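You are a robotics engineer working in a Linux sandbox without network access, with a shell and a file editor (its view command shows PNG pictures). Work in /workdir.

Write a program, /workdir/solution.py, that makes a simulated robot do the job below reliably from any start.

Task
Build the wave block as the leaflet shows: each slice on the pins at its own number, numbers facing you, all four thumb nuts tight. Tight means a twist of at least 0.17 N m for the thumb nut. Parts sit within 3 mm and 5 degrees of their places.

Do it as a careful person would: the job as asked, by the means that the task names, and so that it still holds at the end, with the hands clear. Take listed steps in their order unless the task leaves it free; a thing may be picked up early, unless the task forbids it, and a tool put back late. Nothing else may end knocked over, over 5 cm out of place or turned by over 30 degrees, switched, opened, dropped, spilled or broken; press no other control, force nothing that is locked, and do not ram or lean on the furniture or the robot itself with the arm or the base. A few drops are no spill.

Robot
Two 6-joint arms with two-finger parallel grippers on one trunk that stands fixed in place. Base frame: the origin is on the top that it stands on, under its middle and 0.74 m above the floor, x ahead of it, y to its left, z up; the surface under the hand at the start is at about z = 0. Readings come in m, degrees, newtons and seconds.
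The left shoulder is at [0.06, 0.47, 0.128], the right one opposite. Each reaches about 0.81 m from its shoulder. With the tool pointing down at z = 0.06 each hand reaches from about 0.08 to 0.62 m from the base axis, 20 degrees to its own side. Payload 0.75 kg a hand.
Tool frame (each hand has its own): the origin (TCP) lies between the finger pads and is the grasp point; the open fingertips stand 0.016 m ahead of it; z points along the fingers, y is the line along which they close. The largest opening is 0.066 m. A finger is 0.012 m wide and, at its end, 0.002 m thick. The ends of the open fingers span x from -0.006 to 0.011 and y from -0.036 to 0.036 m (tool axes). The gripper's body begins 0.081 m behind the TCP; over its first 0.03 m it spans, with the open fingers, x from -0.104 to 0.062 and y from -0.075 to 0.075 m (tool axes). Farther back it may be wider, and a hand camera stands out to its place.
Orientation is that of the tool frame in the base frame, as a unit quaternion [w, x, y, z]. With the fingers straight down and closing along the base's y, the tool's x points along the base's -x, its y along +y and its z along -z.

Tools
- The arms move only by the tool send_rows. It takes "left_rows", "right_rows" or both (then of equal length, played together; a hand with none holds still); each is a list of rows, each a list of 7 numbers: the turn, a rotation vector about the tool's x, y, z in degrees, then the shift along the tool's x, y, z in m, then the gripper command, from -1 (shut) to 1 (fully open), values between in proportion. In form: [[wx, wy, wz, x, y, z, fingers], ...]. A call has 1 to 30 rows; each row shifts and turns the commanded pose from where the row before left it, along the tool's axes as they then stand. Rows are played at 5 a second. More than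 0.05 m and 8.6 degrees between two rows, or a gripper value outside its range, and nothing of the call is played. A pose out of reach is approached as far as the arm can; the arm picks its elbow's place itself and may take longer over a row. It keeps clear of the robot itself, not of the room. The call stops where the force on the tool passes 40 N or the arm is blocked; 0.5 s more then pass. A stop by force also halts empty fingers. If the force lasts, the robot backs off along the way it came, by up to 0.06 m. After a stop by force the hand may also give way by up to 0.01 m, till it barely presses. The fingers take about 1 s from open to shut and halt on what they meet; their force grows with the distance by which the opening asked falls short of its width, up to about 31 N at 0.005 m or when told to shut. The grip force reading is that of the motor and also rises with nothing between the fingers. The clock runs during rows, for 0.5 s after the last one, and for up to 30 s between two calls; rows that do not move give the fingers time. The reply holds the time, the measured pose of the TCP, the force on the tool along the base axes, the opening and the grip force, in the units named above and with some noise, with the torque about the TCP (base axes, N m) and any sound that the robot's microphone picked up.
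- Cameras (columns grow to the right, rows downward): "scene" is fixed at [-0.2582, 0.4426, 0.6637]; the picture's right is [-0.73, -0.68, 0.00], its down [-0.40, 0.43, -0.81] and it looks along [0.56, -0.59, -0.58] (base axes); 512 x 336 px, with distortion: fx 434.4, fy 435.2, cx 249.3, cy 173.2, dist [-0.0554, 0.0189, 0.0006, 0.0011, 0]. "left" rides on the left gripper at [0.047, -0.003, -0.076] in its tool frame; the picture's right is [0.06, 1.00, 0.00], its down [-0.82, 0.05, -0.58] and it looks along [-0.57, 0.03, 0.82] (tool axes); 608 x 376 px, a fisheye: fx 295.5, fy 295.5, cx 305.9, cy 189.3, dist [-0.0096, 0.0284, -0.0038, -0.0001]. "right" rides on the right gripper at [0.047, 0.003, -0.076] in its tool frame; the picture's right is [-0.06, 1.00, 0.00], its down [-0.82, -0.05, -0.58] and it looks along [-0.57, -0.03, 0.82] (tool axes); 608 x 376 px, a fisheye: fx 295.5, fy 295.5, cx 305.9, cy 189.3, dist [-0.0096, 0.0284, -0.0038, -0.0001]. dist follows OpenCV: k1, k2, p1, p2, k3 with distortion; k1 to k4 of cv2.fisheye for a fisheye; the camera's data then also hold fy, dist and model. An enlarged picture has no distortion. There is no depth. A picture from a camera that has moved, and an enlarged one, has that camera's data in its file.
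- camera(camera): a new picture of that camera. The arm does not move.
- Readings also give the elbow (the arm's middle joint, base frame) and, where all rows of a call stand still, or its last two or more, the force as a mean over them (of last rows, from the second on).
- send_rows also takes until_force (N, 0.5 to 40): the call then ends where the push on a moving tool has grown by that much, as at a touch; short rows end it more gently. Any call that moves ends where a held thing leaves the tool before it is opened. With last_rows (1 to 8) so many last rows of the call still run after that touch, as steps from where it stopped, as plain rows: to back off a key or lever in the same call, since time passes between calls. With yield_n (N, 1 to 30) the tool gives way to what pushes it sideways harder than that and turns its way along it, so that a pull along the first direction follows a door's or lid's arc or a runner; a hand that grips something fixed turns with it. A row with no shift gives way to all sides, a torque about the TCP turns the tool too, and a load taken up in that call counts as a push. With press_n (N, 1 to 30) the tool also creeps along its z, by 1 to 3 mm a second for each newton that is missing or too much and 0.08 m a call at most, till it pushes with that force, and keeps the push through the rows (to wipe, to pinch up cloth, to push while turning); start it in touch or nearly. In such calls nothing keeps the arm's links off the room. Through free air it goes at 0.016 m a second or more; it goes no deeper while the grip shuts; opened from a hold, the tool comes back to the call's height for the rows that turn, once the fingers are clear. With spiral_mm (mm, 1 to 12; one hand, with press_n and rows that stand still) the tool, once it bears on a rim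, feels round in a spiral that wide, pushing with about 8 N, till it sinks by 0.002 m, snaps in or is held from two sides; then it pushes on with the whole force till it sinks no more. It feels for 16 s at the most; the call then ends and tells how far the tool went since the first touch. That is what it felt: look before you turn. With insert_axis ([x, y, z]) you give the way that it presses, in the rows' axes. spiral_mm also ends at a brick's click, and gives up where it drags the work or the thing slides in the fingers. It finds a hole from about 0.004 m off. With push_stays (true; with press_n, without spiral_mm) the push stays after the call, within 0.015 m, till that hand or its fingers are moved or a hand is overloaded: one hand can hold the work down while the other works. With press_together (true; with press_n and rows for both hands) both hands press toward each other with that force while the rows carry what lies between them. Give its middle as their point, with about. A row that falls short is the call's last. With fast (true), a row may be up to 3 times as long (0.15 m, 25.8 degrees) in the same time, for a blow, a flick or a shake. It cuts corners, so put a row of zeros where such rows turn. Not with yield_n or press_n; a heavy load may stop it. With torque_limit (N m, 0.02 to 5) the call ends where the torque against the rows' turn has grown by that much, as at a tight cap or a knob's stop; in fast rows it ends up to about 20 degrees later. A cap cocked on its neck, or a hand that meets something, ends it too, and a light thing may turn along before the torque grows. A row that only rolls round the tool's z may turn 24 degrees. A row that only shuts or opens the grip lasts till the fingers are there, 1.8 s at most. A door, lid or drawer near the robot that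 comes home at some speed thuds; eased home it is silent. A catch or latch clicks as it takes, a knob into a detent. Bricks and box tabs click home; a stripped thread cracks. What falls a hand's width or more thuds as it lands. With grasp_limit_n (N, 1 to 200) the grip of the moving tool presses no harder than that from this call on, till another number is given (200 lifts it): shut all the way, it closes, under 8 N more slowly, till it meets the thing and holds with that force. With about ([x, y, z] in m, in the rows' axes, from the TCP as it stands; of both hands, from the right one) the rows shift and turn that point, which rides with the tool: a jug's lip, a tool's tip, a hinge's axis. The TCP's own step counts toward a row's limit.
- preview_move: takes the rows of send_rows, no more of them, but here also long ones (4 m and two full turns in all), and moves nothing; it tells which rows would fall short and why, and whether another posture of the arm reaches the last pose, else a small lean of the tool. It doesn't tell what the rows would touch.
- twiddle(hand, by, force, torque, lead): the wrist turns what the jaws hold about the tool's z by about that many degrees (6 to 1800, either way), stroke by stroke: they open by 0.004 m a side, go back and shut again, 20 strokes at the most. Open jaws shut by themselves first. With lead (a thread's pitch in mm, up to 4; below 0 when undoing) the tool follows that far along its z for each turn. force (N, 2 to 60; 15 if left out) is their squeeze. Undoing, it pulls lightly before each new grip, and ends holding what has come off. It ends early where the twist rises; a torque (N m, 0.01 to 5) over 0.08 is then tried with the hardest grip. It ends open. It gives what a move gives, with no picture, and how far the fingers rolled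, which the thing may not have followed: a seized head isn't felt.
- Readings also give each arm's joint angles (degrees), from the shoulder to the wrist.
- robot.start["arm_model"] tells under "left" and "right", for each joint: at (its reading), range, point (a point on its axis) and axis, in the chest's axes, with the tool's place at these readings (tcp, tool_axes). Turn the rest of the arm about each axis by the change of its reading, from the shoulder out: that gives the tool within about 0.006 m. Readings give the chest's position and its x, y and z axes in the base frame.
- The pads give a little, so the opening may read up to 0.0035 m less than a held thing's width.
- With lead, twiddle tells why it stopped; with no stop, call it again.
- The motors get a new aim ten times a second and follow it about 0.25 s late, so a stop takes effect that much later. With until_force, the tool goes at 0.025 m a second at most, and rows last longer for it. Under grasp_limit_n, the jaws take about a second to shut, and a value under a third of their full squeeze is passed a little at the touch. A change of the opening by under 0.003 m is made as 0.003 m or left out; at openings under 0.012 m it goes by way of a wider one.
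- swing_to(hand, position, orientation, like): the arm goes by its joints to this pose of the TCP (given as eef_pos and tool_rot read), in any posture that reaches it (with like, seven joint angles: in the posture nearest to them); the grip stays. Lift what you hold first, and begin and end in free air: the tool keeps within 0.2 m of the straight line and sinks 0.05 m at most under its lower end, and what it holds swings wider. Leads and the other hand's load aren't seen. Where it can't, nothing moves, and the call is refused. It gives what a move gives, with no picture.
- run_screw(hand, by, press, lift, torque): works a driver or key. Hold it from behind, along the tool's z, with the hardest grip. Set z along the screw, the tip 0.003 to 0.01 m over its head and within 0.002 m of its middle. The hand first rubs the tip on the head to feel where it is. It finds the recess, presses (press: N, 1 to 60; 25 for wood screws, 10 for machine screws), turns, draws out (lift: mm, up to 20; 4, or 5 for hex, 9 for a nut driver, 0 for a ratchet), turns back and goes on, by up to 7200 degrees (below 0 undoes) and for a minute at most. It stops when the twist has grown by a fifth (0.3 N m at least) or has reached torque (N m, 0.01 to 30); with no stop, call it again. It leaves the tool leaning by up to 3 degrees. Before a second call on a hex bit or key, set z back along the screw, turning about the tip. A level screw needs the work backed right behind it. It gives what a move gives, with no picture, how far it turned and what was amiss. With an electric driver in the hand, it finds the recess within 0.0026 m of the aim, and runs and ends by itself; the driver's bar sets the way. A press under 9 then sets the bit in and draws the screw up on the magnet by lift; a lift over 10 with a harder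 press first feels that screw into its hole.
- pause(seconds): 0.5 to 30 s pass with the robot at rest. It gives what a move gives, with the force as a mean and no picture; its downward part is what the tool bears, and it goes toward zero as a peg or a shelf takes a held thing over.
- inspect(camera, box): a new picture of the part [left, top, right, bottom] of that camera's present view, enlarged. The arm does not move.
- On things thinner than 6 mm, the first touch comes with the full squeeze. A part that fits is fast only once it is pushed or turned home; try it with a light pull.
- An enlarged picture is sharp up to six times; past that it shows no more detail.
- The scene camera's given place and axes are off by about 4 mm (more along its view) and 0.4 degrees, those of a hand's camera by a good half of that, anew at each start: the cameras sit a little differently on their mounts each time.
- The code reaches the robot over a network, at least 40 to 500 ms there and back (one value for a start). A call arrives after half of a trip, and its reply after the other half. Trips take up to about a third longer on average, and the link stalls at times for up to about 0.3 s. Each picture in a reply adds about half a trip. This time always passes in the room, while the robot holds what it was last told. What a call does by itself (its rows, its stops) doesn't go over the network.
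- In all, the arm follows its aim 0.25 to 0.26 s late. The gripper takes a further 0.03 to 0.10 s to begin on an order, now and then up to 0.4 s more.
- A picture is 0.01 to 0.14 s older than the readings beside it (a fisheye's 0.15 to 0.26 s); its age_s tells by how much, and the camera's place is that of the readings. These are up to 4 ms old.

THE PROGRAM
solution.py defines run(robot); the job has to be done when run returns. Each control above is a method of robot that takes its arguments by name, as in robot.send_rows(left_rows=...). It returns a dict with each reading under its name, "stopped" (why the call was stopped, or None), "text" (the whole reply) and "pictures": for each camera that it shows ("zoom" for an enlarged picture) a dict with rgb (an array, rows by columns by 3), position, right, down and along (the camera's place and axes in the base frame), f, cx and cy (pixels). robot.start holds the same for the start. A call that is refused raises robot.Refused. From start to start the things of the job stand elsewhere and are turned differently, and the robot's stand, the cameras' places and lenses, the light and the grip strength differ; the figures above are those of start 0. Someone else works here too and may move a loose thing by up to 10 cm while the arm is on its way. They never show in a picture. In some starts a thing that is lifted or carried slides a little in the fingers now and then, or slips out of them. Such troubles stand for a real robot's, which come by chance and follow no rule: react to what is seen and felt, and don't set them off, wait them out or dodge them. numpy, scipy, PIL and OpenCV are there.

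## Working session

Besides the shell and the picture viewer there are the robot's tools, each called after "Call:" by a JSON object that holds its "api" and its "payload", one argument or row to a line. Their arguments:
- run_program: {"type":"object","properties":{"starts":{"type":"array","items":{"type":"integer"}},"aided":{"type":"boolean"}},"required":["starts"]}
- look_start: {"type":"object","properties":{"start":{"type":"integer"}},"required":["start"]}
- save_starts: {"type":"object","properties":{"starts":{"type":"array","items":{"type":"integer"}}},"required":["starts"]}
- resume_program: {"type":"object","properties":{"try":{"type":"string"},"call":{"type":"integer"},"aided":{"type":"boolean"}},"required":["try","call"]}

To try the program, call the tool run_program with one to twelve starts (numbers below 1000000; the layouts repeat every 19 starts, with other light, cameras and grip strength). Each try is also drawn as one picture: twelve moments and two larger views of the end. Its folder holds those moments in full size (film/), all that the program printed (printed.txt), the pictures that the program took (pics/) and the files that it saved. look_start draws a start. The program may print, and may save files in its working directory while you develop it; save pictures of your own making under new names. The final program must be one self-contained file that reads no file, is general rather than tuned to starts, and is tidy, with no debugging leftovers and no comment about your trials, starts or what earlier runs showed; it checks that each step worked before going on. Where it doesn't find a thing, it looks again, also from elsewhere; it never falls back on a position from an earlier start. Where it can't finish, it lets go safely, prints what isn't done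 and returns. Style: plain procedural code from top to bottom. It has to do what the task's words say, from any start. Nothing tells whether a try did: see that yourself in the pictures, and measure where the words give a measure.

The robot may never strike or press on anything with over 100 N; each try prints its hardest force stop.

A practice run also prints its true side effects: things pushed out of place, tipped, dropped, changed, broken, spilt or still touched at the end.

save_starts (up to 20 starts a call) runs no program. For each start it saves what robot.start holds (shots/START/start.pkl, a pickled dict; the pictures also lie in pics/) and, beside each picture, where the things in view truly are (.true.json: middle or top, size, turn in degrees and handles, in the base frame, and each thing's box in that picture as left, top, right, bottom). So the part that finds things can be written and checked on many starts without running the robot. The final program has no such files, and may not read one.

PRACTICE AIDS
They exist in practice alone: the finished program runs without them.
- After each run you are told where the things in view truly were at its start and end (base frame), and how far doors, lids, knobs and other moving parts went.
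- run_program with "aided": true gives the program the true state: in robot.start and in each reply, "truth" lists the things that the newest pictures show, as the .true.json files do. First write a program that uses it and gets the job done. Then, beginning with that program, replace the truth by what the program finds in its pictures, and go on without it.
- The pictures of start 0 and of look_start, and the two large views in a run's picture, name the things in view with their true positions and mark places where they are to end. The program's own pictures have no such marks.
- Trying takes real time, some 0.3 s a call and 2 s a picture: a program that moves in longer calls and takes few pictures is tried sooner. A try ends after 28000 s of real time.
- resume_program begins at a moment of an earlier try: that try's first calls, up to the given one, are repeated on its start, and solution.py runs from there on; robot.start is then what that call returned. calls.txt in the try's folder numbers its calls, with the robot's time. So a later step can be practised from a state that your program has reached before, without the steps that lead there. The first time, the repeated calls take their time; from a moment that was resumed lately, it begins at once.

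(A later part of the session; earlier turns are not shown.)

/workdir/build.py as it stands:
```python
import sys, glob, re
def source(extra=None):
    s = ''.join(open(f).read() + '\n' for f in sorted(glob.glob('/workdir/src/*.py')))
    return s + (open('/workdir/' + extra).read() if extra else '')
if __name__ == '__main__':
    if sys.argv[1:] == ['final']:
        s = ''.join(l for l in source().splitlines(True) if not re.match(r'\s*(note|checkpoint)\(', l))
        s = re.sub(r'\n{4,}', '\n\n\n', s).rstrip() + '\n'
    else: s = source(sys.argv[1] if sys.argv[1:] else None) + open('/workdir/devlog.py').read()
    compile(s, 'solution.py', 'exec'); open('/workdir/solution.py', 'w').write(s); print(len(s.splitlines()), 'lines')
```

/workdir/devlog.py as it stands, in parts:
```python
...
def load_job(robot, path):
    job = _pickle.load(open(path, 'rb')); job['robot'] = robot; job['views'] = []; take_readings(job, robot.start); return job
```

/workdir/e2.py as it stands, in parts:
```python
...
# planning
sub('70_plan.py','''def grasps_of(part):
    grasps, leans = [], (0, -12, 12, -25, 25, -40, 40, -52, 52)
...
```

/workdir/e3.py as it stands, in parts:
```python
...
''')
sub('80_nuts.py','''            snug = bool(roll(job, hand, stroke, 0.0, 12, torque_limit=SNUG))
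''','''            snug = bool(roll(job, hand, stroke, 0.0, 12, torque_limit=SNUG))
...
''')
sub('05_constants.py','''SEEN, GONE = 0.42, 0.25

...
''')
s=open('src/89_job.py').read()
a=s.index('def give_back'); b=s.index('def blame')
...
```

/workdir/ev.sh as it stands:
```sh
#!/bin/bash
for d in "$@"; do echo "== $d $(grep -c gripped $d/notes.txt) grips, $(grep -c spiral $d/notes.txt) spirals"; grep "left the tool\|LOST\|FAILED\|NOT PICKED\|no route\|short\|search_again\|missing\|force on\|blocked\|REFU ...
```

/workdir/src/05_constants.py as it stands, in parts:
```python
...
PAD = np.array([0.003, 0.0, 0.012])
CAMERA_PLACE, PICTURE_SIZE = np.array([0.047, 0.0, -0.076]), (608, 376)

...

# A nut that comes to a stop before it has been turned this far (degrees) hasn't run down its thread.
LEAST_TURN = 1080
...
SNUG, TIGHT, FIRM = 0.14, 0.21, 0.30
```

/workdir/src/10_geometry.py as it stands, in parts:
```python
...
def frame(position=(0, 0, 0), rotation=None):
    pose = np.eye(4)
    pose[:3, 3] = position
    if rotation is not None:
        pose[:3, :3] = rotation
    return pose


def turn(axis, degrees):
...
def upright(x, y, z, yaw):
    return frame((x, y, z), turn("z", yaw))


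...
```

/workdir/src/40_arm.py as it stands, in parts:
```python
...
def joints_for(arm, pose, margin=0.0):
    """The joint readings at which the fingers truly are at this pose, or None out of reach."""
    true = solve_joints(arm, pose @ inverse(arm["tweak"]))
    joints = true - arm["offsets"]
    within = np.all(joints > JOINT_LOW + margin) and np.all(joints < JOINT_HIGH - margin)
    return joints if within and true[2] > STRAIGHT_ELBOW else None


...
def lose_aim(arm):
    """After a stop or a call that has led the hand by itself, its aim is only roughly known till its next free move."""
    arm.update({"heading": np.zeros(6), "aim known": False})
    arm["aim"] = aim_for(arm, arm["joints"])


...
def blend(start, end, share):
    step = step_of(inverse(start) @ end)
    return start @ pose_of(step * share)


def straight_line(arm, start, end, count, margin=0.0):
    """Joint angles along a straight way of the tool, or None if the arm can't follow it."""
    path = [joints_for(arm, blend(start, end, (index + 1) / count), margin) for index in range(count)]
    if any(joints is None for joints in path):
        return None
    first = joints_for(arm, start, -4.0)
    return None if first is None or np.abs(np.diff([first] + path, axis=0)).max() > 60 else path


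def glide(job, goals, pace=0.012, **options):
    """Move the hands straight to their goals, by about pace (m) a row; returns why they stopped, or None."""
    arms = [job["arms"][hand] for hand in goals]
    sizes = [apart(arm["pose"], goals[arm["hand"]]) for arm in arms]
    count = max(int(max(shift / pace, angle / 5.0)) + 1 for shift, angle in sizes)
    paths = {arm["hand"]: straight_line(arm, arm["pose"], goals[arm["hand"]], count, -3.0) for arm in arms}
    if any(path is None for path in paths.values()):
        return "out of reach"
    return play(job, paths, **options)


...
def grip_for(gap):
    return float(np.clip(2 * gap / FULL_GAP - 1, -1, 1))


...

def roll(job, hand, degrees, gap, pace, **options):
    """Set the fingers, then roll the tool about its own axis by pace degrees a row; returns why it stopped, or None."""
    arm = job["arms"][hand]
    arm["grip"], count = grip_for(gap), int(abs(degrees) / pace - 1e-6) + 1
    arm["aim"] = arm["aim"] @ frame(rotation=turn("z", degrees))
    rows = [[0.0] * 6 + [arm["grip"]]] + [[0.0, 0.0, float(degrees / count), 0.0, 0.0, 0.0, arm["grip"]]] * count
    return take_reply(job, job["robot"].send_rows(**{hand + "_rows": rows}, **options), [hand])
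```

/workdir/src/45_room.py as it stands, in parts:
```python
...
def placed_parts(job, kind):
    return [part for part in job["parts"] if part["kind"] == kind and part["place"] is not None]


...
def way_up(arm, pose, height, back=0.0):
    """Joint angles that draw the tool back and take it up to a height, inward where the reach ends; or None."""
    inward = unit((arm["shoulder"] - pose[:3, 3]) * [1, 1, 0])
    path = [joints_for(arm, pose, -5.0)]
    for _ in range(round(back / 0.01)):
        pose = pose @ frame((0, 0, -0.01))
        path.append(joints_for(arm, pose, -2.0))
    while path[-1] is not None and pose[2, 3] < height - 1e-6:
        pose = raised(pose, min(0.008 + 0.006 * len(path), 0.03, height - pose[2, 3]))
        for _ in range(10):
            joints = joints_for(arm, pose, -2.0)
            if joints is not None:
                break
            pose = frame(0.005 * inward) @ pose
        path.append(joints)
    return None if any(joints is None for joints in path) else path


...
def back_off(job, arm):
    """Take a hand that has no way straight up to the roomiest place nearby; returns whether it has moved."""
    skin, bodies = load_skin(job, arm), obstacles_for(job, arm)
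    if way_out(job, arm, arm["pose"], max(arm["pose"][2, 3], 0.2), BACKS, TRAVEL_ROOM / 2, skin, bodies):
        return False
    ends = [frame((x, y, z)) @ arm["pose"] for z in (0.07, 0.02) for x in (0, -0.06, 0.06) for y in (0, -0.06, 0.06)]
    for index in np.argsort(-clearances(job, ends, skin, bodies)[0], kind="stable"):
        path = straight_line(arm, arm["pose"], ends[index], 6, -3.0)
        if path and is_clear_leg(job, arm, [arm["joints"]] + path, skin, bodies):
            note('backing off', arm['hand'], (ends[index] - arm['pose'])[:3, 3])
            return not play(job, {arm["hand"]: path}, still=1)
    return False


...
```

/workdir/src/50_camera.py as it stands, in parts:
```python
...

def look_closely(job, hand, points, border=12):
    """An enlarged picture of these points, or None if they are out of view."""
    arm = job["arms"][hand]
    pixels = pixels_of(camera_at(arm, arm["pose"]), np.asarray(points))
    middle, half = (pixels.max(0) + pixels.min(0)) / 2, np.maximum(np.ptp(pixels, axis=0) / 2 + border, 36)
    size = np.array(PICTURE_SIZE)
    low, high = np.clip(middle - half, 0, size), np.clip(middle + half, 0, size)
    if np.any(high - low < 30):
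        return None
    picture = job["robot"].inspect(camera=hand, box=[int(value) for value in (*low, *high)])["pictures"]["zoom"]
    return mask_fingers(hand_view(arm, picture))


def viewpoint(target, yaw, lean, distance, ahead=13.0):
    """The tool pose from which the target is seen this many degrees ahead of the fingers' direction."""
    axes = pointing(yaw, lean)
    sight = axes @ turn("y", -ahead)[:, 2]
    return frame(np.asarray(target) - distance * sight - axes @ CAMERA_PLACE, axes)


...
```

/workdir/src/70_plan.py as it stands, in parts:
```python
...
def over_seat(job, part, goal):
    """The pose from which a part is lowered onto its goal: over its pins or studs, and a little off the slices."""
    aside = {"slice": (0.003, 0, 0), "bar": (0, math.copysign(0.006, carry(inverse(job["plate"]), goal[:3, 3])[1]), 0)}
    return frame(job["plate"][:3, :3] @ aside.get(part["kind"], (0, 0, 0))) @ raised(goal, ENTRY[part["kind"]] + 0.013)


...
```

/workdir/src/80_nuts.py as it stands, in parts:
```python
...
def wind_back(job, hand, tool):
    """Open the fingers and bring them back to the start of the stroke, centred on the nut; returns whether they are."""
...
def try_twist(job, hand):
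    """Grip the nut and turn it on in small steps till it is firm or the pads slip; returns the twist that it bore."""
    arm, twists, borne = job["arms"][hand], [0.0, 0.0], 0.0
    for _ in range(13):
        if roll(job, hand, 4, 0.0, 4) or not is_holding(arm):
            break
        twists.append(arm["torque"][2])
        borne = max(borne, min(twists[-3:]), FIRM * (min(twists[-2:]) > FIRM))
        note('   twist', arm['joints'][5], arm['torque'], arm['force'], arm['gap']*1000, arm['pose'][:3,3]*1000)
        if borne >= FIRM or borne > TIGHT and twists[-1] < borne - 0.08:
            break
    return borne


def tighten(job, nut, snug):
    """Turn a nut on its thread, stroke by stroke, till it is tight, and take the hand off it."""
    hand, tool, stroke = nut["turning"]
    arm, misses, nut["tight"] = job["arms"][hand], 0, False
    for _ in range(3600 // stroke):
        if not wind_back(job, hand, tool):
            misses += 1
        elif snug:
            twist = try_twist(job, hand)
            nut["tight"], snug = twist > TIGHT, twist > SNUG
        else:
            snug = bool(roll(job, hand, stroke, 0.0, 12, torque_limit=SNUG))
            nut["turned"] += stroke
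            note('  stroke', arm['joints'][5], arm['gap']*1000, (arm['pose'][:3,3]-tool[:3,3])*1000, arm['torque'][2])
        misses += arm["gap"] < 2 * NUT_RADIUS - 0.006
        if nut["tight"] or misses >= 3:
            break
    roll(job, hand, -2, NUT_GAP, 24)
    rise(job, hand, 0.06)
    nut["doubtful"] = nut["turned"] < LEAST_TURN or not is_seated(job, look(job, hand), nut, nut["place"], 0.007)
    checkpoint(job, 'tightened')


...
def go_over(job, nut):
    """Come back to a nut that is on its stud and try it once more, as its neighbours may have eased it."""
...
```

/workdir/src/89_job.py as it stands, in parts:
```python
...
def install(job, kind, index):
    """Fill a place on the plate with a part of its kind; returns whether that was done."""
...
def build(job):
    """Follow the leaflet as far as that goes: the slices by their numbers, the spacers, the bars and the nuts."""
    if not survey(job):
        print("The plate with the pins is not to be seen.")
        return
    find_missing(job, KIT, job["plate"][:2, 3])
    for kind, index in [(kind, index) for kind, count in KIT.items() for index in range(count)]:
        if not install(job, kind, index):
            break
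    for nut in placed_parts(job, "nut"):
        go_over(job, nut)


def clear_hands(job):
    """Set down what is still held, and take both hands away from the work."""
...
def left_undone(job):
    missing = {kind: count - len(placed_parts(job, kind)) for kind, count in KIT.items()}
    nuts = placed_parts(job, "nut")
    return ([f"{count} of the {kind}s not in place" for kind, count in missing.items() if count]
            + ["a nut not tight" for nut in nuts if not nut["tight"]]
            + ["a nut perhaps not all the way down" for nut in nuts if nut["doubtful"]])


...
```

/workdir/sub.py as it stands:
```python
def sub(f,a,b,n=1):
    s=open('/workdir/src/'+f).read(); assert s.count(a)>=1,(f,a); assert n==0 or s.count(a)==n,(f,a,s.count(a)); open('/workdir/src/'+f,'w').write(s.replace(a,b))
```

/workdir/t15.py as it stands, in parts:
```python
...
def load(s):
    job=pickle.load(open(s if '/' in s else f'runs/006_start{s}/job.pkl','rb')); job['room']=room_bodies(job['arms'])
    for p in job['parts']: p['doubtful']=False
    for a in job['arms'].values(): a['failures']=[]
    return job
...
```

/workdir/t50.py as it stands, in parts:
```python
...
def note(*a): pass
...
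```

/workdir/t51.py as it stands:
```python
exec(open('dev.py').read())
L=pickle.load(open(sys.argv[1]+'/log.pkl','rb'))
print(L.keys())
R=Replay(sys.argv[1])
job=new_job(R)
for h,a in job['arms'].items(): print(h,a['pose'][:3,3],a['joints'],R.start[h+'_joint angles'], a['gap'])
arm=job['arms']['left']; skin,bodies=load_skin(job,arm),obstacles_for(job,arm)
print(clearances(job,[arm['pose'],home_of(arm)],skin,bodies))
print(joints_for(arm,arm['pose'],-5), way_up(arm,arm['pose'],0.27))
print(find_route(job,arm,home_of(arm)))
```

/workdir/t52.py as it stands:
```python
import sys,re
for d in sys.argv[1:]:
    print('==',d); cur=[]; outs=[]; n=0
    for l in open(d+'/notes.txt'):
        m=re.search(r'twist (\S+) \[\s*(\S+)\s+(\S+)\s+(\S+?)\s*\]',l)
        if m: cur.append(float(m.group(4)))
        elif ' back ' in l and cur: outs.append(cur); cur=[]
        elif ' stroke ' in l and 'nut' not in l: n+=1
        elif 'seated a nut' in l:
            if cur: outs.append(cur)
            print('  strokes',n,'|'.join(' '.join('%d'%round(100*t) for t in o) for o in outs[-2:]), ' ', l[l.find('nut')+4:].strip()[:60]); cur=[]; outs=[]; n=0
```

```bash
cd /workdir && cp -r src src_old5 && cat > e1.py <<'E'
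from sub import sub
sub('45_room.py','    path = [joints_for(arm, pose, -5.0)]\n','    path = [arm["joints"] if np.array_equal(pose, arm["pose"]) else joints_for(arm, pose, -5.0)]\n')
sub('40_arm.py','''def straight_line(arm, start, end, count, margin=0.0):
    """Joint angles along a straight way of the tool, or None if the arm can't follow it."""
    path = [joints_for(arm, blend(start, end, (index + 1) / count), margin) for index in range(count)]
    if any(joints is None for joints in path):
        return None
    first = joints_for(arm, start, -4.0)
    return None if first is None or np.abs(np.diff([first] + path, axis=0)).max() > 60 else path
''','''def straight_line(arm, end, count):
    """Joint angles along a straight way of the tool to this pose, or None if the arm can't follow it."""
    path = [joints_for(arm, blend(arm["pose"], end, (index + 1) / count), -3.0) for index in range(count)]
    if any(joints is None for joints in path) or np.abs(np.diff([arm["joints"]] + path, axis=0)).max() > 60:
        return None
    return path
''')
sub('40_arm.py','straight_line(arm, arm["pose"], goals[arm["hand"]], count, -3.0)','straight_line(arm, goals[arm["hand"]], count)')
sub('45_room.py','straight_line(arm, arm["pose"], ends[index], 6, -3.0)','straight_line(arm, ends[index], 6)')
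sub('70_plan.py','"slice": (0.003, 0, 0)','"slice": (0.007, 0, 0)')
sub('40_arm.py','''def roll(job, hand, degrees, gap, pace, **options):
    """Set the fingers, then roll the tool about its own axis by pace degrees a row; returns why it stopped, or None."""
    arm = job["arms"][hand]
    arm["grip"], count = grip_for(gap), int(abs(degrees) / pace - 1e-6) + 1
    arm["aim"] = arm["aim"] @ frame(rotation=turn("z", degrees))
    rows = [[0.0] * 6 + [arm["grip"]]] + [[0.0, 0.0, float(degrees / count), 0.0, 0.0, 0.0, arm["grip"]]] * count
    return''','''def roll(job, hand, degrees, gap, pace, x=0.0, **options):
    """Set the fingers, then roll the tool by pace degrees a row about its z, or about a line this far along its x.

    Returns why it stopped, or None.
    """
    arm = job["arms"][hand]
    arm["grip"], count = grip_for(gap), int(abs(degrees) / pace - 1e-6) + 1
    step = upright(x, 0, 0, degrees / count) @ frame((-x, 0, 0))
    arm["aim"] = arm["aim"] @ np.linalg.matrix_power(step, count)
    rows = [[0.0] * 6 + [arm["grip"]]] + [[0.0, 0.0, float(degrees / count), *map(float, step[:3, 3]), arm["grip"]]] * count
    return''')
sub('80_nuts.py','if roll(job, hand, 4, 0.0, 4) or','if roll(job, hand, 4, 0.0, 4, NUT_ON_PADS) or')
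sub('80_nuts.py','''    arm, misses, nut["tight"] = job["arms"][hand], 0, False
    for _ in range(3600 // stroke):
        if not wind_back(job, hand, tool):
            misses += 1
        elif snug:
            twist = try_twist(job, hand)
            nut["tight"], snug = twist > TIGHT, twist > SNUG
''','''    arm, misses, proofs = job["arms"][hand], 0, 0
    for _ in range(3600 // stroke):
        if not wind_back(job, hand, tool @ frame((-NUT_ON_PADS * snug, 0, 0))):
            misses += 1
        elif snug:
            twist = try_twist(job, hand)
            snug, proofs = twist > SNUG, proofs + int(twist > TIGHT) + int(twist >= FIRM)
''')
sub('80_nuts.py','''        if nut["tight"] or misses >= 3:
            break
''','''        if proofs >= 2 or misses >= 3:
            break
    nut["tight"] = proofs > 0
''')
sub('05_constants.py','''# A nut that comes to a stop''','''# For the last, hard twist the nut's axis lies this far along the tool's x, in the middle of the pads (m).
NUT_ON_PADS = 0.0025

# A nut that comes to a stop''')
sub('89_job.py','''    for nut in placed_parts(job, "nut"):
        go_over(job, nut)
''','''    for again in (False, True, True):
        for nut in placed_parts(job, "nut"):
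            if not (again and nut["tight"]):
                go_over(job, nut)
''')
E
python3 e1.py && python3 t51.py runs/022_start132 | cut -c1-300 | tail -3; grep -n "straight_line" src/*.py; cat x7.py; cat devlog.py; ls runs/022_start114 | tr '\n' ' '; ls runs/022_start131 | grep "nut\|thre\|tight" | tr '\n' ' '
```

```text
(array([0.02, 0.02]), array([0.21, 0.25]))
None [array([-63.77,  48.84,  11.44,  -0.07, 120.64, -63.81]), array([-63.77,  43.37,  19.21,  -0.06, 118.34, -63.8 ]), array([-63.77,  39.01,  23.22,  -0.06, 118.68, -63.8 ]), array([-63.77,  37.87,  23.94,  -0.06, 119.11, -63.8 ])]
([], [array([-59.79,  44.65,  17.03,  -0.06, 119.19, -59.82]), array([-55.8 ,  40.45,  22.62,  -0.06, 117.73, -55.83]), array([-51.82,  36.26,  28.21,  -0.05, 116.28, -51.84]), array([-47.83,  32.06,  33.8 ,  -0.05, 114.82, -47.86]), array([-43.84,  27.87,  39.4 ,  -0.05, 113.37, -43.87]), array([-3
src/40_arm.py:147:def straight_line(arm, end, count):
src/40_arm.py:160:    paths = {arm["hand"]: straight_line(arm, goals[arm["hand"]], count) for arm in arms}
src/45_room.py:195:        path = straight_line(arm, ends[index], 6)
def run(robot):
    job=load_job(robot,'/workdir/runs/010_start0/job_bar1_463.pkl')
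    for a in job['arms'].values(): a['failures']=[]; lose_aim(a)
    for p in job['parts']: p['misread']=False
    job['room']=room_bodies(job['arms'])
    for index in range(4):
        if not install(job,'nut',index): note('GAVE UP'); break
    for nut in job['parts']:
        if nut['kind']=='nut' and nut['place'] is not None: go_over(job,nut); note('tight',nut['tight'])
    for hand, arm in job["arms"].items():
        travel(job, hand, home_of(arm))

# ======== development wrapper (not part of the final program)
import pickle as _pickle, time as _time, traceback as _tb
_LOG = []; _NOTES = []
def note(*a):
    s = ' '.join(np.array2string(np.asarray(x), precision=2, suppress_small=True, max_line_width=200) if isinstance(x, (np.ndarray, tuple)) else ('%.2f' % x if isinstance(x, float) else str(x)) for x in a)
    _NOTES.append('[%d] %s' % (len(_LOG), s))
    if globals().get('ECHO'): print(_NOTES[-1])
    else: open('notes.txt', 'a').write(_NOTES[-1] + '\n')
def _strip(r):
    e = dict(r); e['pictures'] = {c: {a: b for a, b in p.items() if a != 'rgb'} for c, p in r['pictures'].items()}; e['text'] = r.get('text', '')[-600:]
    return e
class _Spy:
    def __init__(s, robot): s._r = robot; s.start = robot.start; s.Refused = robot.Refused
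    def __getattr__(s, name):
        def f(**k):
            try: r = getattr(s._r, name)(**k)
            except s.Refused as e:
                _LOG.append({'call': name, 'args': k, 'refused': str(e)}); note('REFUSED', name, str(e)[:200]); raise
            _LOG.append({'call': name, 'args': k, 'reply': _strip(r), 'real': _time.time(), 'cpu': _time.process_time()})
            if r.get('stopped'): note('stopped:', str(r['stopped'])[:150])
            return r
        return f
def checkpoint(job, name):
    note('checkpoint', name)
    if not globals().get('ECHO'): _pickle.dump({k: v for k, v in job.items() if k not in ('robot', 'views')}, open('job_%s_%d.pkl' % (name, len(_LOG)), 'wb'))
_run = run
def run(robot):
    t0 = _time.time()
    try: _run(_Spy(robot))
    except Exception: print(_tb.format_exc()[-900:]); note(_tb.format_exc())
    finally:
        _pickle.dump({'log': _LOG, 'start': _strip(robot.start)}, open('log.pkl', 'wb'))
        print('calls', len(_LOG), 'real', int(_time.time() - t0), 'cpu', int(_time.process_time()))
def load_job(robot, path):
    job = _pickle.load(open(path, 'rb')); job['robot'] = robot; job['views'] = []; take_readings(job, robot.start); return job
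calls.txt film film.png job_again_288.pkl job_again_334.pkl job_again_398.pkl job_again_492.pkl job_bar0_540.pkl job_bar1_573.pkl job_failed_381.pkl job_nut0_650.pkl job_nut1_817.pkl job_nut2_894.pkl job_nut3_1062.pkl job_slice0_75.pkl job_slice10_422.pkl job_slice11_444.pkl job_slice1_94.pkl job_slice2_114.pkl job_slice3_150.pkl job_slice4_170.pkl job_slice5_205.pkl job_slice6_257.pkl job_slice7_277.pkl job_slice8_324.pkl job_slice9_353.pkl job_spacer0_481.pkl job_spacer1_511.pkl job_survey_56.pkl job_threaded_605.pkl job_threaded_682.pkl job_threaded_836.pkl job_threaded_941.pkl job_tightened_1062.pkl job_tightened_1107.pkl job_tightened_1129.pkl job_tightened_1159.pkl job_tightened_1174.pkl job_tightened_650.pkl job_tightened_817.pkl job_tightened_894.pkl log.pkl notes.txt pics printed.txt solution.py job_nut0_522.pkl job_nut1_672.pkl job_nut2_746.pkl job_nut3_879.pkl job_threaded_475.pkl job_threaded_542.pkl job_threaded_692.pkl job_threaded_766.pkl job_tightened_522.pkl job_tightened_672.pkl job_tightened_746.pkl job_tightened_879.pkl job_tightened_895.pkl job_tightened_911.pkl job_tightened_935.pkl job_tightened_956.pkl 
```

```bash
cd /workdir && ls runs/022_start131 runs/022_start139 | grep bar1; cat > x11.py <<'E'
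def run(robot):
    import glob, pickle
    best=None
    for d in ('114','131','139'):
        f=glob.glob('/workdir/runs/022_start%s/job_bar1_*.pkl'%d)[0]
        j=pickle.load(open(f,'rb'))
        e=np.abs(j['arms']['left']['read'][:3,3]-robot.start['left_eef_pos']).sum()+np.abs(j['arms']['right']['read'][:3,3]-robot.start['right_eef_pos']).sum()
        if best is None or e<best[0]: best=e,f
    print(best)
    job=load_job(robot,best[1])
    for a in job['arms'].values(): lose_aim(a)
    for index in range(4):
        if not install(job,'nut',index): note('GAVE UP'); break
    for again in (False, True, True):
        for nut in placed_parts(job, "nut"):
            if not (again and nut["tight"]):
                go_over(job, nut)
    clear_hands(job); print(left_undone(job))
E
python3 build.py x11.py
```

```text
job_bar1_456.pkl
job_bar1_435.pkl
2505 lines
```

Call:
{"api": "resume_program", "payload": {
  "try": "022_start114",
  "call": 573
}}

```text
start 114: the program ran to its end; ended at 2060 s after 573 calls; force stops 1, the hardest at 47 N; side effects: none; picture: runs/023_start114/film.png
truly, at the start (base frame, m): contour slice middle [0.249, -0.432, 0.036], turned -83.0 degrees; contour slice middle [0.174, 0.072, 0.039], turned -68.0 degrees; contour slice middle [0.448, -0.496, 0.039], turned -101.0 degrees; contour slice middle [0.372, 0.139, 0.038], turned -89.0 degrees; contour slice middle [0.355, -0.42, 0.035], turned -177.0 degrees; contour slice middle [0.287, 0.071, 0.031], turned 53.0 degrees; contour slice middle [0.451, 0.197, 0.028], turned 111.0 degrees; contour slice middle [0.476, -0.426, 0.029], turned -53.0 degrees; contour slice middle [0.277, 0.174, 0.033], turned -96.0 degrees; contour slice middle [0.275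, -0.478, 0.038], turned -93.0 degrees; contour slice middle [0.417, 0.103, 0.043], turned -89.0 degrees; contour slice middle [0.272, -0.385, 0.046], turned -93.0 degrees; spacer block middle [0.403, -0.056, 0.008], turned -176.0 degrees; clamp bar middle [0.315, -0.178, 0.008], turned -84.0 degrees; spacer block middle [0.409, -0.319, 0.008], turned -6.0 degrees; clamp bar middle [0.366, -0.149, 0.008], turned -89.0 degrees
truly, at the end (base frame, m): contour slice middle [0.225, -0.04, 0.05], turned -90.0 degrees; contour slice middle [0.225, -0.06, 0.053], turned -90.0 degrees; contour slice middle [0.225, -0.078, 0.053], turned -90.0 degrees; contour slice middle [0.225, -0.097, 0.052], turned -90.0 degrees; contour slice middle [0.225, -0.116, 0.049], turned -90.0 degrees; contour slice middle [0.225, -0.135, 0.045], turned -90.0 degrees; contour slice middle [0.225, -0.154, 0.042], turned -90.0 degrees; contour slice middle [0.225, -0.173, 0.043], turned -90.0 degrees; contour slice middle [0.225, -0.192, 0.047], turned -90.0 degrees; contour slice middle [0.225, -0.211, 0.052], turned -90.0 degrees; contour slice middle [0.225, -0.23, 0.057], turned -89.0 degrees; contour slice middle [0.225, -0.249, 0.06], turned -90.0 degrees; spacer block middle [0.224, 0.006, 0.021], turned -90.0 degrees; clamp bar middle [0.194, -0.144, 0.036], turned -90.0 degrees; spacer block middle [0.226, -0.294, 0.021], turned 90.0 degrees; clamp bar middle [0.256, -0.145, 0.036], turned -90.0 degrees
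(np.float64(0.0015999999999999903), '/workdir/runs/022_start114/job_bar1_573.pkl')
[]
calls 573 real 749 cpu 10
```

```bash
cd /workdir && python3 t52.py runs/023_start114; python3 t53.py runs/023_start114; ./ev.sh runs/023_start114
```

```text
== runs/023_start114
  strokes 16 36 41   [-0.67  0.26  1.71  0.8   0.01  0.04] 0.67 79
  strokes 48 19 13 7 -4 4 15 29 29 37 34   [ 0.61  1.07  0.85  0.12  0.65 -0.07] 0.71 80
  strokes 16 14 6 3 9 25 25 29 30 32 42   [-0.34  0.07  0.71 -0.03  0.79 -0.06] 0.67 80
  strokes 48 18 8 0 2 17 20 28 38 36   [-0.56  0.29  0.54 -0.41  0.48  0.06] 0.80 79
  strokes 0 30 25 24 16 14|28 25 21 21 9 10 1 -1 19 38 37   [-0.41  0.15  1.22  0.4   0.18  0.32] 0.64 79
  strokes 0 35 27 25 19 19 27 32 6|29 32 25 18 17 10   [-0.16  0.37 -0.09 -0.39 -0.08 -0.05] 0.74 80
  strokes 0 23 18 18 9 2 1 8 18 41 40   [ 0.28  0.79  0.53 -0.05  1.23 -0.09] 0.72 80
  strokes 0 26 43 50   [-0.63  0.12  0.65  1.17  0.63  0.03] 0.73 79
runs/023_start114
  l76:n2 x-0.8 y-1.2 gap22-22 T0.41 | r224:n10 x+1.0 y-2.7 gap23-22 T0.37 | r298:n10 x+0.0 y-1.7 gap23-22 T0.42 | r464:n9 x+0.2 y-2.1 gap23-21 T0.38
  r486:n5 x+0.7 y-0.9 gap23-23 T0.30 | r492:n11 x+0.8 y-0.9 gap23-22 T0.38 | r515:n8 x+3.1 y-2.1 gap23-21 T0.35 | r525:n6 x-0.6 y-0.9 gap23-22 T0.32
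  r543:n10 x-0.4 y-2.1 gap23-22 T0.41 | l566:n3 x-0.8 y-0.8 gap22-22 T0.50
== runs/023_start114 7 grips, 1 spirals
```

```bash
cd /workdir && cat src/60_find.py; cat build.py
```

```text
# ---------------------------------------------------------------- finding the parts

def tones_of(colours):
    """Red against blue, green against both, and brightness, all as logarithms."""
    red, green, blue = np.moveaxis(np.log(colours + 4), -1, 0)
    return np.stack([red - blue, green - (red + blue) / 2, green], -1)


def learn_table_tone(job, hand):
    """The commonest colour that this hand's camera has seen around the plate is the table's."""
    grid = level_grid(0.08, 0.5, -0.5, 0.3, 0, 0.004)
    grid = grid[~np.all(np.abs(carry(inverse(job["plate"]), grid)[..., :2]) < (0.2, 0.08), axis=-1)]
    tones = []
    for view in job["views"]:
        if view["hand"] == hand:
            pixels = pixels_of(view, grid)
            tones.append(tones_of(sample(view["image"], pixels)[sample(view["clear"], pixels, True) > 0]))
    tones = np.vstack(tones)
    tone = np.median(tones, axis=0)
    for width in (0.15, 0.08, 0.05):
        tone = np.median(tones[np.abs(tones[:, 0] - tone[0]) < width], axis=0)
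    job["arms"][hand]["table tone"] = tone.astype(np.float32)


def colour_maps(job, view):
    """For each pixel, how surely it shows the bare table, something red and something of brass."""
    if "colours" not in view:
        warmth, green, light = np.moveaxis(tones_of(view["image"]) - job["arms"][view["hand"]]["table tone"], -1, 0)
        smooth = cv2.GaussianBlur(warmth, (0, 0), 1.0)
        table = np.clip(np.minimum((0.06 - smooth) / 0.03, (smooth + 0.12) / 0.05), 0, 1)
        table *= np.clip((light + 0.65) / 0.2, 0, 1) * (np.abs(green) < 0.1)
        table = cv2.morphologyEx(table, cv2.MORPH_OPEN, np.ones((3, 3), np.uint8))
        warm = np.clip((warmth - 0.6) / 0.3, 0, 1)
        maps = np.dstack([table, warm * (green < -0.1), warm * (green > 0.05), np.ones_like(table)])
        view["colours"] = np.round(maps * view["clear"][..., None] * 255).astype(np.uint8)
    return view["colours"]


def gather(job, views, grid):
    """For each point: how surely it is free, how red and how brassy it looks, and how often it was seen."""
    free, sums = np.zeros(grid.shape[:-1], np.float32), np.zeros(grid.shape[:-1] + (4,), np.float32)
    for view in views:
        seen = sample(colour_maps(job, view), pixels_of(view, grid)) / np.float32(255)
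        free = np.maximum(free, seen[..., 0])
        sums += seen
    shares = sums[..., :3] / np.maximum(sums[..., 3:], 1)
    return 0.7 * free + 0.3 * np.minimum(2 * shares[..., 0], 1), shares[..., 1], shares[..., 2], sums[..., 3]


def block_pattern(half_x, half_y, yaw, rim_weight=0.8):
    """Weights that average a block's footprint and take off the average of a rim around it."""
    reach = int((math.hypot(half_x, half_y) + 0.012) / MAP_CELL)
    cells = (np.indices((2 * reach + 1,) * 2).transpose(1, 2, 0) - reach) * MAP_CELL
    local = np.abs(cells @ turn("z", yaw)[:2, :2])
    beyond = np.maximum(local[..., 0] - half_x, local[..., 1] - half_y)
    inside, rim = np.clip(0.3 - beyond / MAP_CELL, 0, 1), (beyond > 0.002) & (beyond < 0.009)
    return (inside / inside.sum() - rim_weight * rim / rim.sum()).astype(np.float32)


def likely_places(grid, layers, yaws, least, most=30):
    """The best places of a stack of blocks; a layer is (map, weight, half_x, half_y, shift along y)."""
    scores = []
    for yaw in yaws:
        score = 0
        for occupied, weight, half_x, half_y, shift in layers:
            match = cv2.filter2D(occupied, -1, block_pattern(half_x, half_y, yaw), borderType=cv2.BORDER_REPLICATE)
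            score = score + weight * np.roll(match, np.round(turn("z", yaw)[:2, 1] * -shift / MAP_CELL).astype(int), (0, 1))
        scores.append(score)
    best, which = np.max(scores, axis=0), np.argmax(scores, axis=0)
    peaks = np.argwhere((best >= cv2.dilate(best, np.ones((7, 7), np.uint8))) & (best > least))
    places = [(best[x, y], upright(*grid[x, y, :2], 0, yaws[which[x, y]])) for x, y in peaks]
    return sorted(places, key=lambda place: -place[0])[:most]


def best_views(views, shape, pose, blockers, count):
    """The views that show most of a thing at this pose, and largest."""
    points = carry(pose, shape["points"][::4])
    rated = []
    for view in views:
        eye = view["pose"][:3, 3]
        seen = sample(view["clear"], pixels_of(view, points), True) > 0
        if seen.mean() > 0.3:
            share = np.mean(seen & ~hidden(points, eye, blockers))
            sight = eye - pose[:3, 3]
            rated.append((share ** 2 * view["lens"]["f"] * sight[2] / (sight @ sight), share, view))
    return [view for _, share, view in sorted(rated, key=lambda rate: -rate[0])[:count] if share > 0.3]


def slid_to_ends(job, views, part, pose, blockers):
    """A bar's long edges fit anywhere along it, so its pose is slid to where the views show the red to end."""
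    if part["kind"] != "bar":
        return pose
    ys, shifts = np.arange(-0.32, 0.32, 0.002), np.arange(-0.15, 0.151, 0.002)
    line, wrong, reds = carry(pose, ys[:, None] * [0, 1, 0] + [0, 0, FOOT_HEIGHT / 2]), 200 * np.abs(shifts), 0
    for view in views:
        eye, pixels = view["pose"][:3, 3], pixels_of(view, line)
        sights = np.abs((line - eye) @ pose[:3, :3])
        seen = (sample(view["clear"], pixels, True) > 0) & ~hidden(line, eye, blockers)
        red = sample(colour_maps(job, view)[..., 1], pixels) > 127
        covered = np.abs(ys - shifts[:, None]) < BAR_HALF_LENGTH + BAR_HALF_WIDTH * sights[:, 1] / sights[:, ::2].max(1)
        wrong = wrong + (covered != red) @ (seen * (0.5 + 0.5 * red) / np.sum(sights ** 2, axis=1))
        reds += np.sum(seen & red)
    return pose @ frame((0, shifts[wrong.argmin()] * (reds > 15), 0))


def fit_in_views(job, views, part, guess, blockers, sigma):
    """One pose for all good views, then each view's own; returns the pose, its support and the own fits."""
    shape = part["shape"]
    views = best_views(views, shape, guess, blockers, 4)
    if not views:
        return guess, 0.0, []
    pose = fit_pose(views, shape, slid_to_ends(job, views, part, guess, blockers), sigma, blockers, (6, 4, 3, 2))["pose"]
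    fits = [(view, fit_pose([view], shape, pose, spread(1.2, 0.5), blockers, (2.5, 1.5))) for view in views]
    supports = sorted(fit["support"] * min(1.0, fit["count"] / 25) for _, fit in fits)
    return pose, float(np.mean(supports[-2:])), [(view, fit["pose"]) for view, fit in fits]


def number_pattern(number):
    """The print on a slice's top, in cells of 1 mm over x and y, without the outermost millimetre."""
    canvas = np.zeros((176, 72), np.float32)
    text = str(number)
    size = 1.0 if len(text) == 1 else 0.76
    for index, figure in enumerate(text):
        middle = (9 + 7.4 * (index - (len(text) - 1) / 2), 9)
        strokes = [np.round((np.array(stroke) * size + middle) * 4 - 0.5).astype(np.int32) for stroke in FIGURES[figure]]
        cv2.polylines(canvas, strokes, False, 1.0, round(8 * size))
    pattern = cv2.GaussianBlur(cv2.resize(canvas, (18, 44), interpolation=cv2.INTER_AREA), (0, 0), 0.6).T[1:-1, 1:-1]
    return pattern if number % 3 == 2 else -pattern


def number_scores(job, view, pose, blockers):
    """How well the top of a slice at this pose matches each number, as it stands and turned round."""
    scores = np.zeros((12, 2))
    grid = level_grid(-0.0075, 0.008, -0.0205, 0.021, 0, 0.001)
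    for number in range(1, 13):
        grid[..., 2] = np.interp(grid[..., 0], (-SLICE_HALF_THICKNESS, SLICE_HALF_THICKNESS), WAVE[number - 1:number + 1])
        pattern = number_pattern(number)
        for flip in (0, 1):
            points = carry(pose @ upright(0, 0, 0, 180 * flip), grid)
            pixels = pixels_of(view, points)
            seen = sample(view["clear"], pixels, True) > 0
            if seen[:, :18].mean() < 0.7 or hidden(points[8, 4:14:3], view["pose"][:3, 3], blockers).any():
                continue
            tones = tones_of(sample(view["image"], pixels)[seen]) - job["arms"][view["hand"]]["table tone"]
            match = np.corrcoef(tones[:, 2] + 1e-6 * pattern[seen], pattern[seen])[0, 1]
            scores[number - 1, flip] = match - 2 * max(abs(np.median(tones[:, 0]) - SLICE_WARMTH[number % 3]) - 0.06, 0)
    return scores


def new_part(job, kind, pose, number=None, lie=0):
    """A thing at a pose; lie counts the quarter turns that it needs to be upright."""
    return {"kind": kind, "number": number, "shape": job["shapes"][number or kind], "pose": pose, "lie": lie,
            "rest": pose, "place": None, "doubtful": False, "misread": False}


def laid_part(job, kind, lie, spot):
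    """A part as it would lie on a spot of the table."""
    return new_part(job, kind, spot @ rest_of(job["shapes"][kind], LIES[kind][lie][0]), lie=lie)


def at_rest(part):
    return lying_like(part["pose"], part["rest"])


def forget(job, part):
    job["parts"] = [other for other in job["parts"] if other is not part]


def name_of(part):
    return f"slice {part['number']}" if part["number"] else f"a {part['kind']}"


def overlap(first, second, depth):
    """Whether two parts would run into each other by more than this depth."""
    for one, other in ((first, second), (second, first)):
        corners = np.vstack([solid["corners"] for solid in one["shape"]["solids"]])
        inner = corners.mean(0) + np.linspace(0, 0.9, 10)[:, None, None] * (corners - corners.mean(0))
        points = carry(inverse(other["pose"]) @ one["pose"], inner.reshape(-1, 3))
        for solid in other["shape"]["solids"]:
            if np.any((points @ solid["planes"][:, :3].T + solid["planes"][:, 3]).max(1) < -depth):
                return True
    return False


def candidates_in(job, views, area, fallen):
    """What may lie in an area (x0, x1, y0, y1), the likeliest first: kind, spot and the ways to lie there (lie, yaw)."""
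    grid = level_grid(*area, 0, MAP_CELL).astype(np.float32)
    free, red, brass, seen = gather(job, views, grid + np.float32([0, 0, 0.009]))
    low, high = (1 - free) * (seen > 0.5), 1 - gather(job, views, grid + np.float32([0, 0, 0.04]))[0]
    yaws = np.arange(0, 180, 7.5)
    standing = [(low, 0.5, SLICE_HALF_THICKNESS, SLICE_HALF_FOOT, 0), (high, 0.5, SLICE_HALF_THICKNESS, SLICE_HALF_BODY, 0)]
    flat = [(low, 0.5, SLICE_HALF_FOOT, FOOT_HEIGHT / 2, -0.021), (low, 0.7, SLICE_HALF_BODY, 0.02, 0.007)]
    spacer = [(low * (1 - red), 1.0, SPACER_HALF_WIDTH, SPACER_HALF_LENGTH, 0), (high, -0.4, SLICE_HALF_THICKNESS, SLICE_HALF_BODY, 0)]
    stacks = [("slice", standing, yaws, [(0, 0)]),
              ("spacer", spacer, yaws, [(0, 0), (2, 90)]),
              ("bar", [(red, 1.0, BAR_HALF_WIDTH, BAR_HALF_LENGTH, 0)], np.arange(0, 180, 2.0), [(0, 0)]),
              ("nut", [(brass, 1.0, 0.85 * NUT_RADIUS, 0.85 * NUT_RADIUS, 0)], [0.0],
               [(0, 0), (2, 0)] + [(1, yaw) for yaw in range(0, 360, 20)])]
    stacks += [("slice", flat, np.arange(0, 360, 7.5), [(1, 0)])] if fallen else []
    found = [(score, kind, spot, ways if fallen else ways[:1]) for kind, layers, turns, ways in stacks
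             for score, spot in likely_places(grid, layers, turns, 0.3, 2 * KIT[kind] + 8)]
    return [candidate[1:] for candidate in sorted(found, key=lambda candidate: -candidate[0])]


def examine(job, views, part, others):
    """The part as fitted near its pose, with its number and the support that the views give it."""
    blockers = bodies_of(others)
    part["pose"], support, fits = fit_in_views(job, views, part, part["pose"], blockers, level_spread(part["pose"], 5, 5))
    if part["kind"] == "slice" and not part["lie"] and support > 0.4:
        scores = np.sort([number_scores(job, view, pose, blockers) for view, pose in fits], axis=0)
        scores = 0.8 * scores[-1] + 0.2 * scores[-2:].mean(0)
        index, flip = np.unravel_index(np.argmax(scores), scores.shape)
        part.update(number=int(index) + 1, shape=job["shapes"][index + 1], pose=part["pose"] @ upright(0, 0, 0, 180 * flip))
        support = min(support, scores.max())
    return dict(part, support=0.0 if part["lie"] and len(fits) < 2 else support)


def lacking(parts, kind):
    return KIT[kind] - sum(part["kind"] == kind for part in parts)


def search(job, views, area, known, fallen):
    """The parts that these views show in an area, besides the known ones; with fallen, also such as aren't upright."""
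    found, candidates = [], candidates_in(job, views, area, fallen)
    jogs = [upright(x, y, 0, yaw) for x, y, yaw in ((0, 0, 0), (0.005, 0, 0), (-0.005, 0, 0), (0, 0.008, 0),
                                                    (0, -0.008, 0), (0, 0, 12), (0, 0, -12))]
    for tries, least in ((jogs[:1], 0.72), (jogs, 0.6)):
        for kind, spot, ways in candidates:
            others = known + found + job["fixtures"]
            if kind == "nut" and distances(spot[:3, 3], bodies_of(job["fixtures"][:1])) < 0.002:
                spot = raised(spot, PLATE_HEIGHT)
            guesses = [laid_part(job, kind, lie, spot @ jog @ upright(0, 0, 0, yaw))
                       for jog in (tries if lacking(others, kind) else ()) for lie, yaw in ways]
            if not guesses or any(overlap(guesses[0], other, 0.005) for other in others):
                continue
            part = max((examine(job, views, guess, others) for guess in guesses), key=lambda part: part["support"])
            taken = part["number"] and any(other["number"] == part["number"] for other in others)
            if part["support"] > least and not taken and not any(overlap(part, other, 0.002) for other in others):
                found.append(part)
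    return found


def find_leaflet(job, views):
    """The leaflet behind the plate as a fixture, or None."""
    grid = level_grid(0.3, 0.8, -0.6, 0.3, 0.002, MAP_CELL).astype(np.float32)
    occupied = cv2.morphologyEx(1 - gather(job, views, grid)[0], cv2.MORPH_CLOSE, np.ones((3, 3), np.uint8))
    layers = [(occupied, 0.5, LEAFLET_HALF_WIDTH, depth, depth) for depth in (0.02, 0.05)]
    shape, best = job["shapes"]["leaflet"], (0.35, None)
    for _, guess in likely_places(grid, layers, np.arange(-120, -59, 2.0), 0.3, 1):
        fit = fit_pose(views, shape, guess, spread((8, 8, 0.5), (1, 0.2, 2)), (), (8, 6, 4, 3))
        note('  leaflet', guess[:2,3], fit['pose'][:2,3], yaw_of(fit['pose']), fit['support'])
        if fit["support"] > best[0]:
            best = fit["support"], new_part(job, "leaflet", upright(*fit["pose"][:2, 3], 0, yaw_of(fit["pose"])))
    return best[1]


def masked(job, views, bodies):
    """The views with these bodies struck out of them."""
    views = [dict(view, colours=colour_maps(job, view).copy(), clear=view["clear"].copy()) for view in views]
    for view in views:
        for solids, pose in bodies:
            paint(view, solids[:4], pose, view["clear"], 0, 3)
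        view["colours"][view["clear"] == 0] = 0
    return views


def map_clutter(job, views):
    """Heights of whatever else stands on the table, as far as the views tell them."""
    grid = level_grid(*WORK_AREA, 0, CLUTTER_CELL).astype(np.float32)
    views = masked(job, views, bodies_of(resting(job)) + job["room"][1:])
    free, _, _, seen = gather(job, views, grid + np.float32([0, 0, 0.012]))
    standing = cv2.morphologyEx(np.uint8((free < 0.3) & (seen > 0.5)), cv2.MORPH_OPEN, np.ones((3, 3), np.uint8)) > 0
    job["standing"] = standing * np.float32(0.025)
    for height in np.arange(0.025, 0.16, 0.015):
        standing &= gather(job, views, grid + np.float32([0, 0, height]))[0] < 0.5
        job["standing"][standing] = height + 0.015
    # What no view sees past, at any height, all the way to the map's side, is the floor beside the table.
    _, patches = cv2.connectedComponents(np.uint8(job["standing"] > 0))
    for patch in set(patches[:, [0, -1]].ravel()) - {0}:
        if standing[patches == patch].mean() > 0.8:
            job["standing"][(patches == patch) & (grid[..., 0] < 0.62)] = 0
    clear_clutter(job, [])


def clear_clutter(job, views):
    """Strike from the clutter what is a known thing after all, and where these views show the bare table."""
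    grid = level_grid(*WORK_AREA, 0.008, CLUTTER_CELL).astype(np.float32)
    cells = np.nonzero(job["standing"])
    if len(cells[0]):
        known = distances(grid[cells], bodies_of(resting(job)) + job["room"], 0.03) < 0.022
        job["standing"][cells] *= ~known & (gather(job, views, grid[cells])[0] < 0.5)
    job["standing"] *= cv2.morphologyEx(np.uint8(job["standing"] > 0), cv2.MORPH_OPEN, np.ones((3, 3), np.uint8))
    job["clutter"] = cv2.dilate(job["standing"], cv2.getStructuringElement(cv2.MORPH_ELLIPSE, (5, 5)))
import sys, glob, re
def source(extra=None):
    s = ''.join(open(f).read() + '\n' for f in sorted(glob.glob('/workdir/src/*.py')))
    return s + (open('/workdir/' + extra).read() if extra else '')
if __name__ == '__main__':
    if sys.argv[1:] == ['final']:
        s = ''.join(l for l in source().splitlines(True) if not re.match(r'\s*(note|checkpoint)\(', l))
        s = re.sub(r'\n{4,}', '\n\n\n', s).rstrip() + '\n'
    else: s = source(sys.argv[1] if sys.argv[1:] else None) + open('/workdir/devlog.py').read()
    compile(s, 'solution.py', 'exec'); open('/workdir/solution.py', 'w').write(s); print(len(s.splitlines()), 'lines')
```

```bash
cd /workdir && cat > e2.py <<'E'
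from sub import sub
import re
s=open('src/50_camera.py').read()
a=s.index('def look_closely'); b=s.index('def viewpoint(')
open('src/50_camera.py','w').write(s[:a]+s[b:])
sub('05_constants.py','CAMERA_PLACE, PICTURE_SIZE = np.array([0.047, 0.0, -0.076]), (608, 376)','CAMERA_PLACE = np.array([0.047, 0.0, -0.076])')
E
python3 e2.py; cat > unused.py <<'E'
import ast,re,sys
s=open('/workdir/solution.py').read(); t=ast.parse(s)
names=[n.id for n in ast.walk(t) if isinstance(n,ast.Name) and isinstance(n.ctx,ast.Load)]
for n in t.body:
    if isinstance(n,ast.FunctionDef):
        if n.name not in names: print('unused fn',n.name)
        loads={m.id for m in ast.walk(n) if isinstance(m,ast.Name) and isinstance(m.ctx,ast.Load)}
        for m in ast.walk(n):
            if isinstance(m,ast.Name) and isinstance(m.ctx,ast.Store) and m.id not in loads and m.id!='_': print('unused local',n.name,m.id)
        for a in n.args.args:
            if a.arg not in loads: print('unused arg',n.name,a.arg)
    elif isinstance(n,ast.Assign):
        for m in ast.walk(n):
            if isinstance(m,ast.Name) and isinstance(m.ctx,ast.Store) and m.id not in names: print('unused const',m.id)
    elif isinstance(n,(ast.Import,ast.ImportFrom)):
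        for a in n.names:
            if (a.asname or a.name) not in names: print('unused import',a.name)
L=s.splitlines(); print('lines',len(L),'>120:',sum(len(l)>120 for l in L),'max',max(map(len,L)))
for k in sorted(set(re.findall(r'"([a-z_ ]+)"',s))):
    if s.count('"%s"'%k)==1 and len(re.findall(r'\b%s='%k,s))==0: print('once:',k,end='; ')
E
python3 build.py final; python3 unused.py; ls v shots/0/pics; ls *.png 2>/dev/null | head
```

```text
2389 lines
unused import cKDTree
unused fn ground_points
unused fn name_of
unused fn run
lines 2389 >120: 29 max 135
once:  hand out of reach; once:  if undone else ; once: _eef_pos; once: _finger_gap; once: _mean force; once: _tool_rot; once: _torque; once: _wrist_force; once: a nut not tight; once: a nut perhaps not all the way down; once: along; once: arm_model; once: chest axes; once: chest position; once: down; once: force; once: ij; once: point; once: rgb; once: stable; once: table; once: text; shots/0/pics:
000_left.json
000_left.png
000_left.true.json
000_right.json
000_right.png
000_right.true.json
000_scene.json
000_scene.png
000_scene.true.json

v:
a.png
b.png
c.png
d.png
keep.png
keep_left_0.png
keep_right_0.png
keep_right_1.png
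m.png
```

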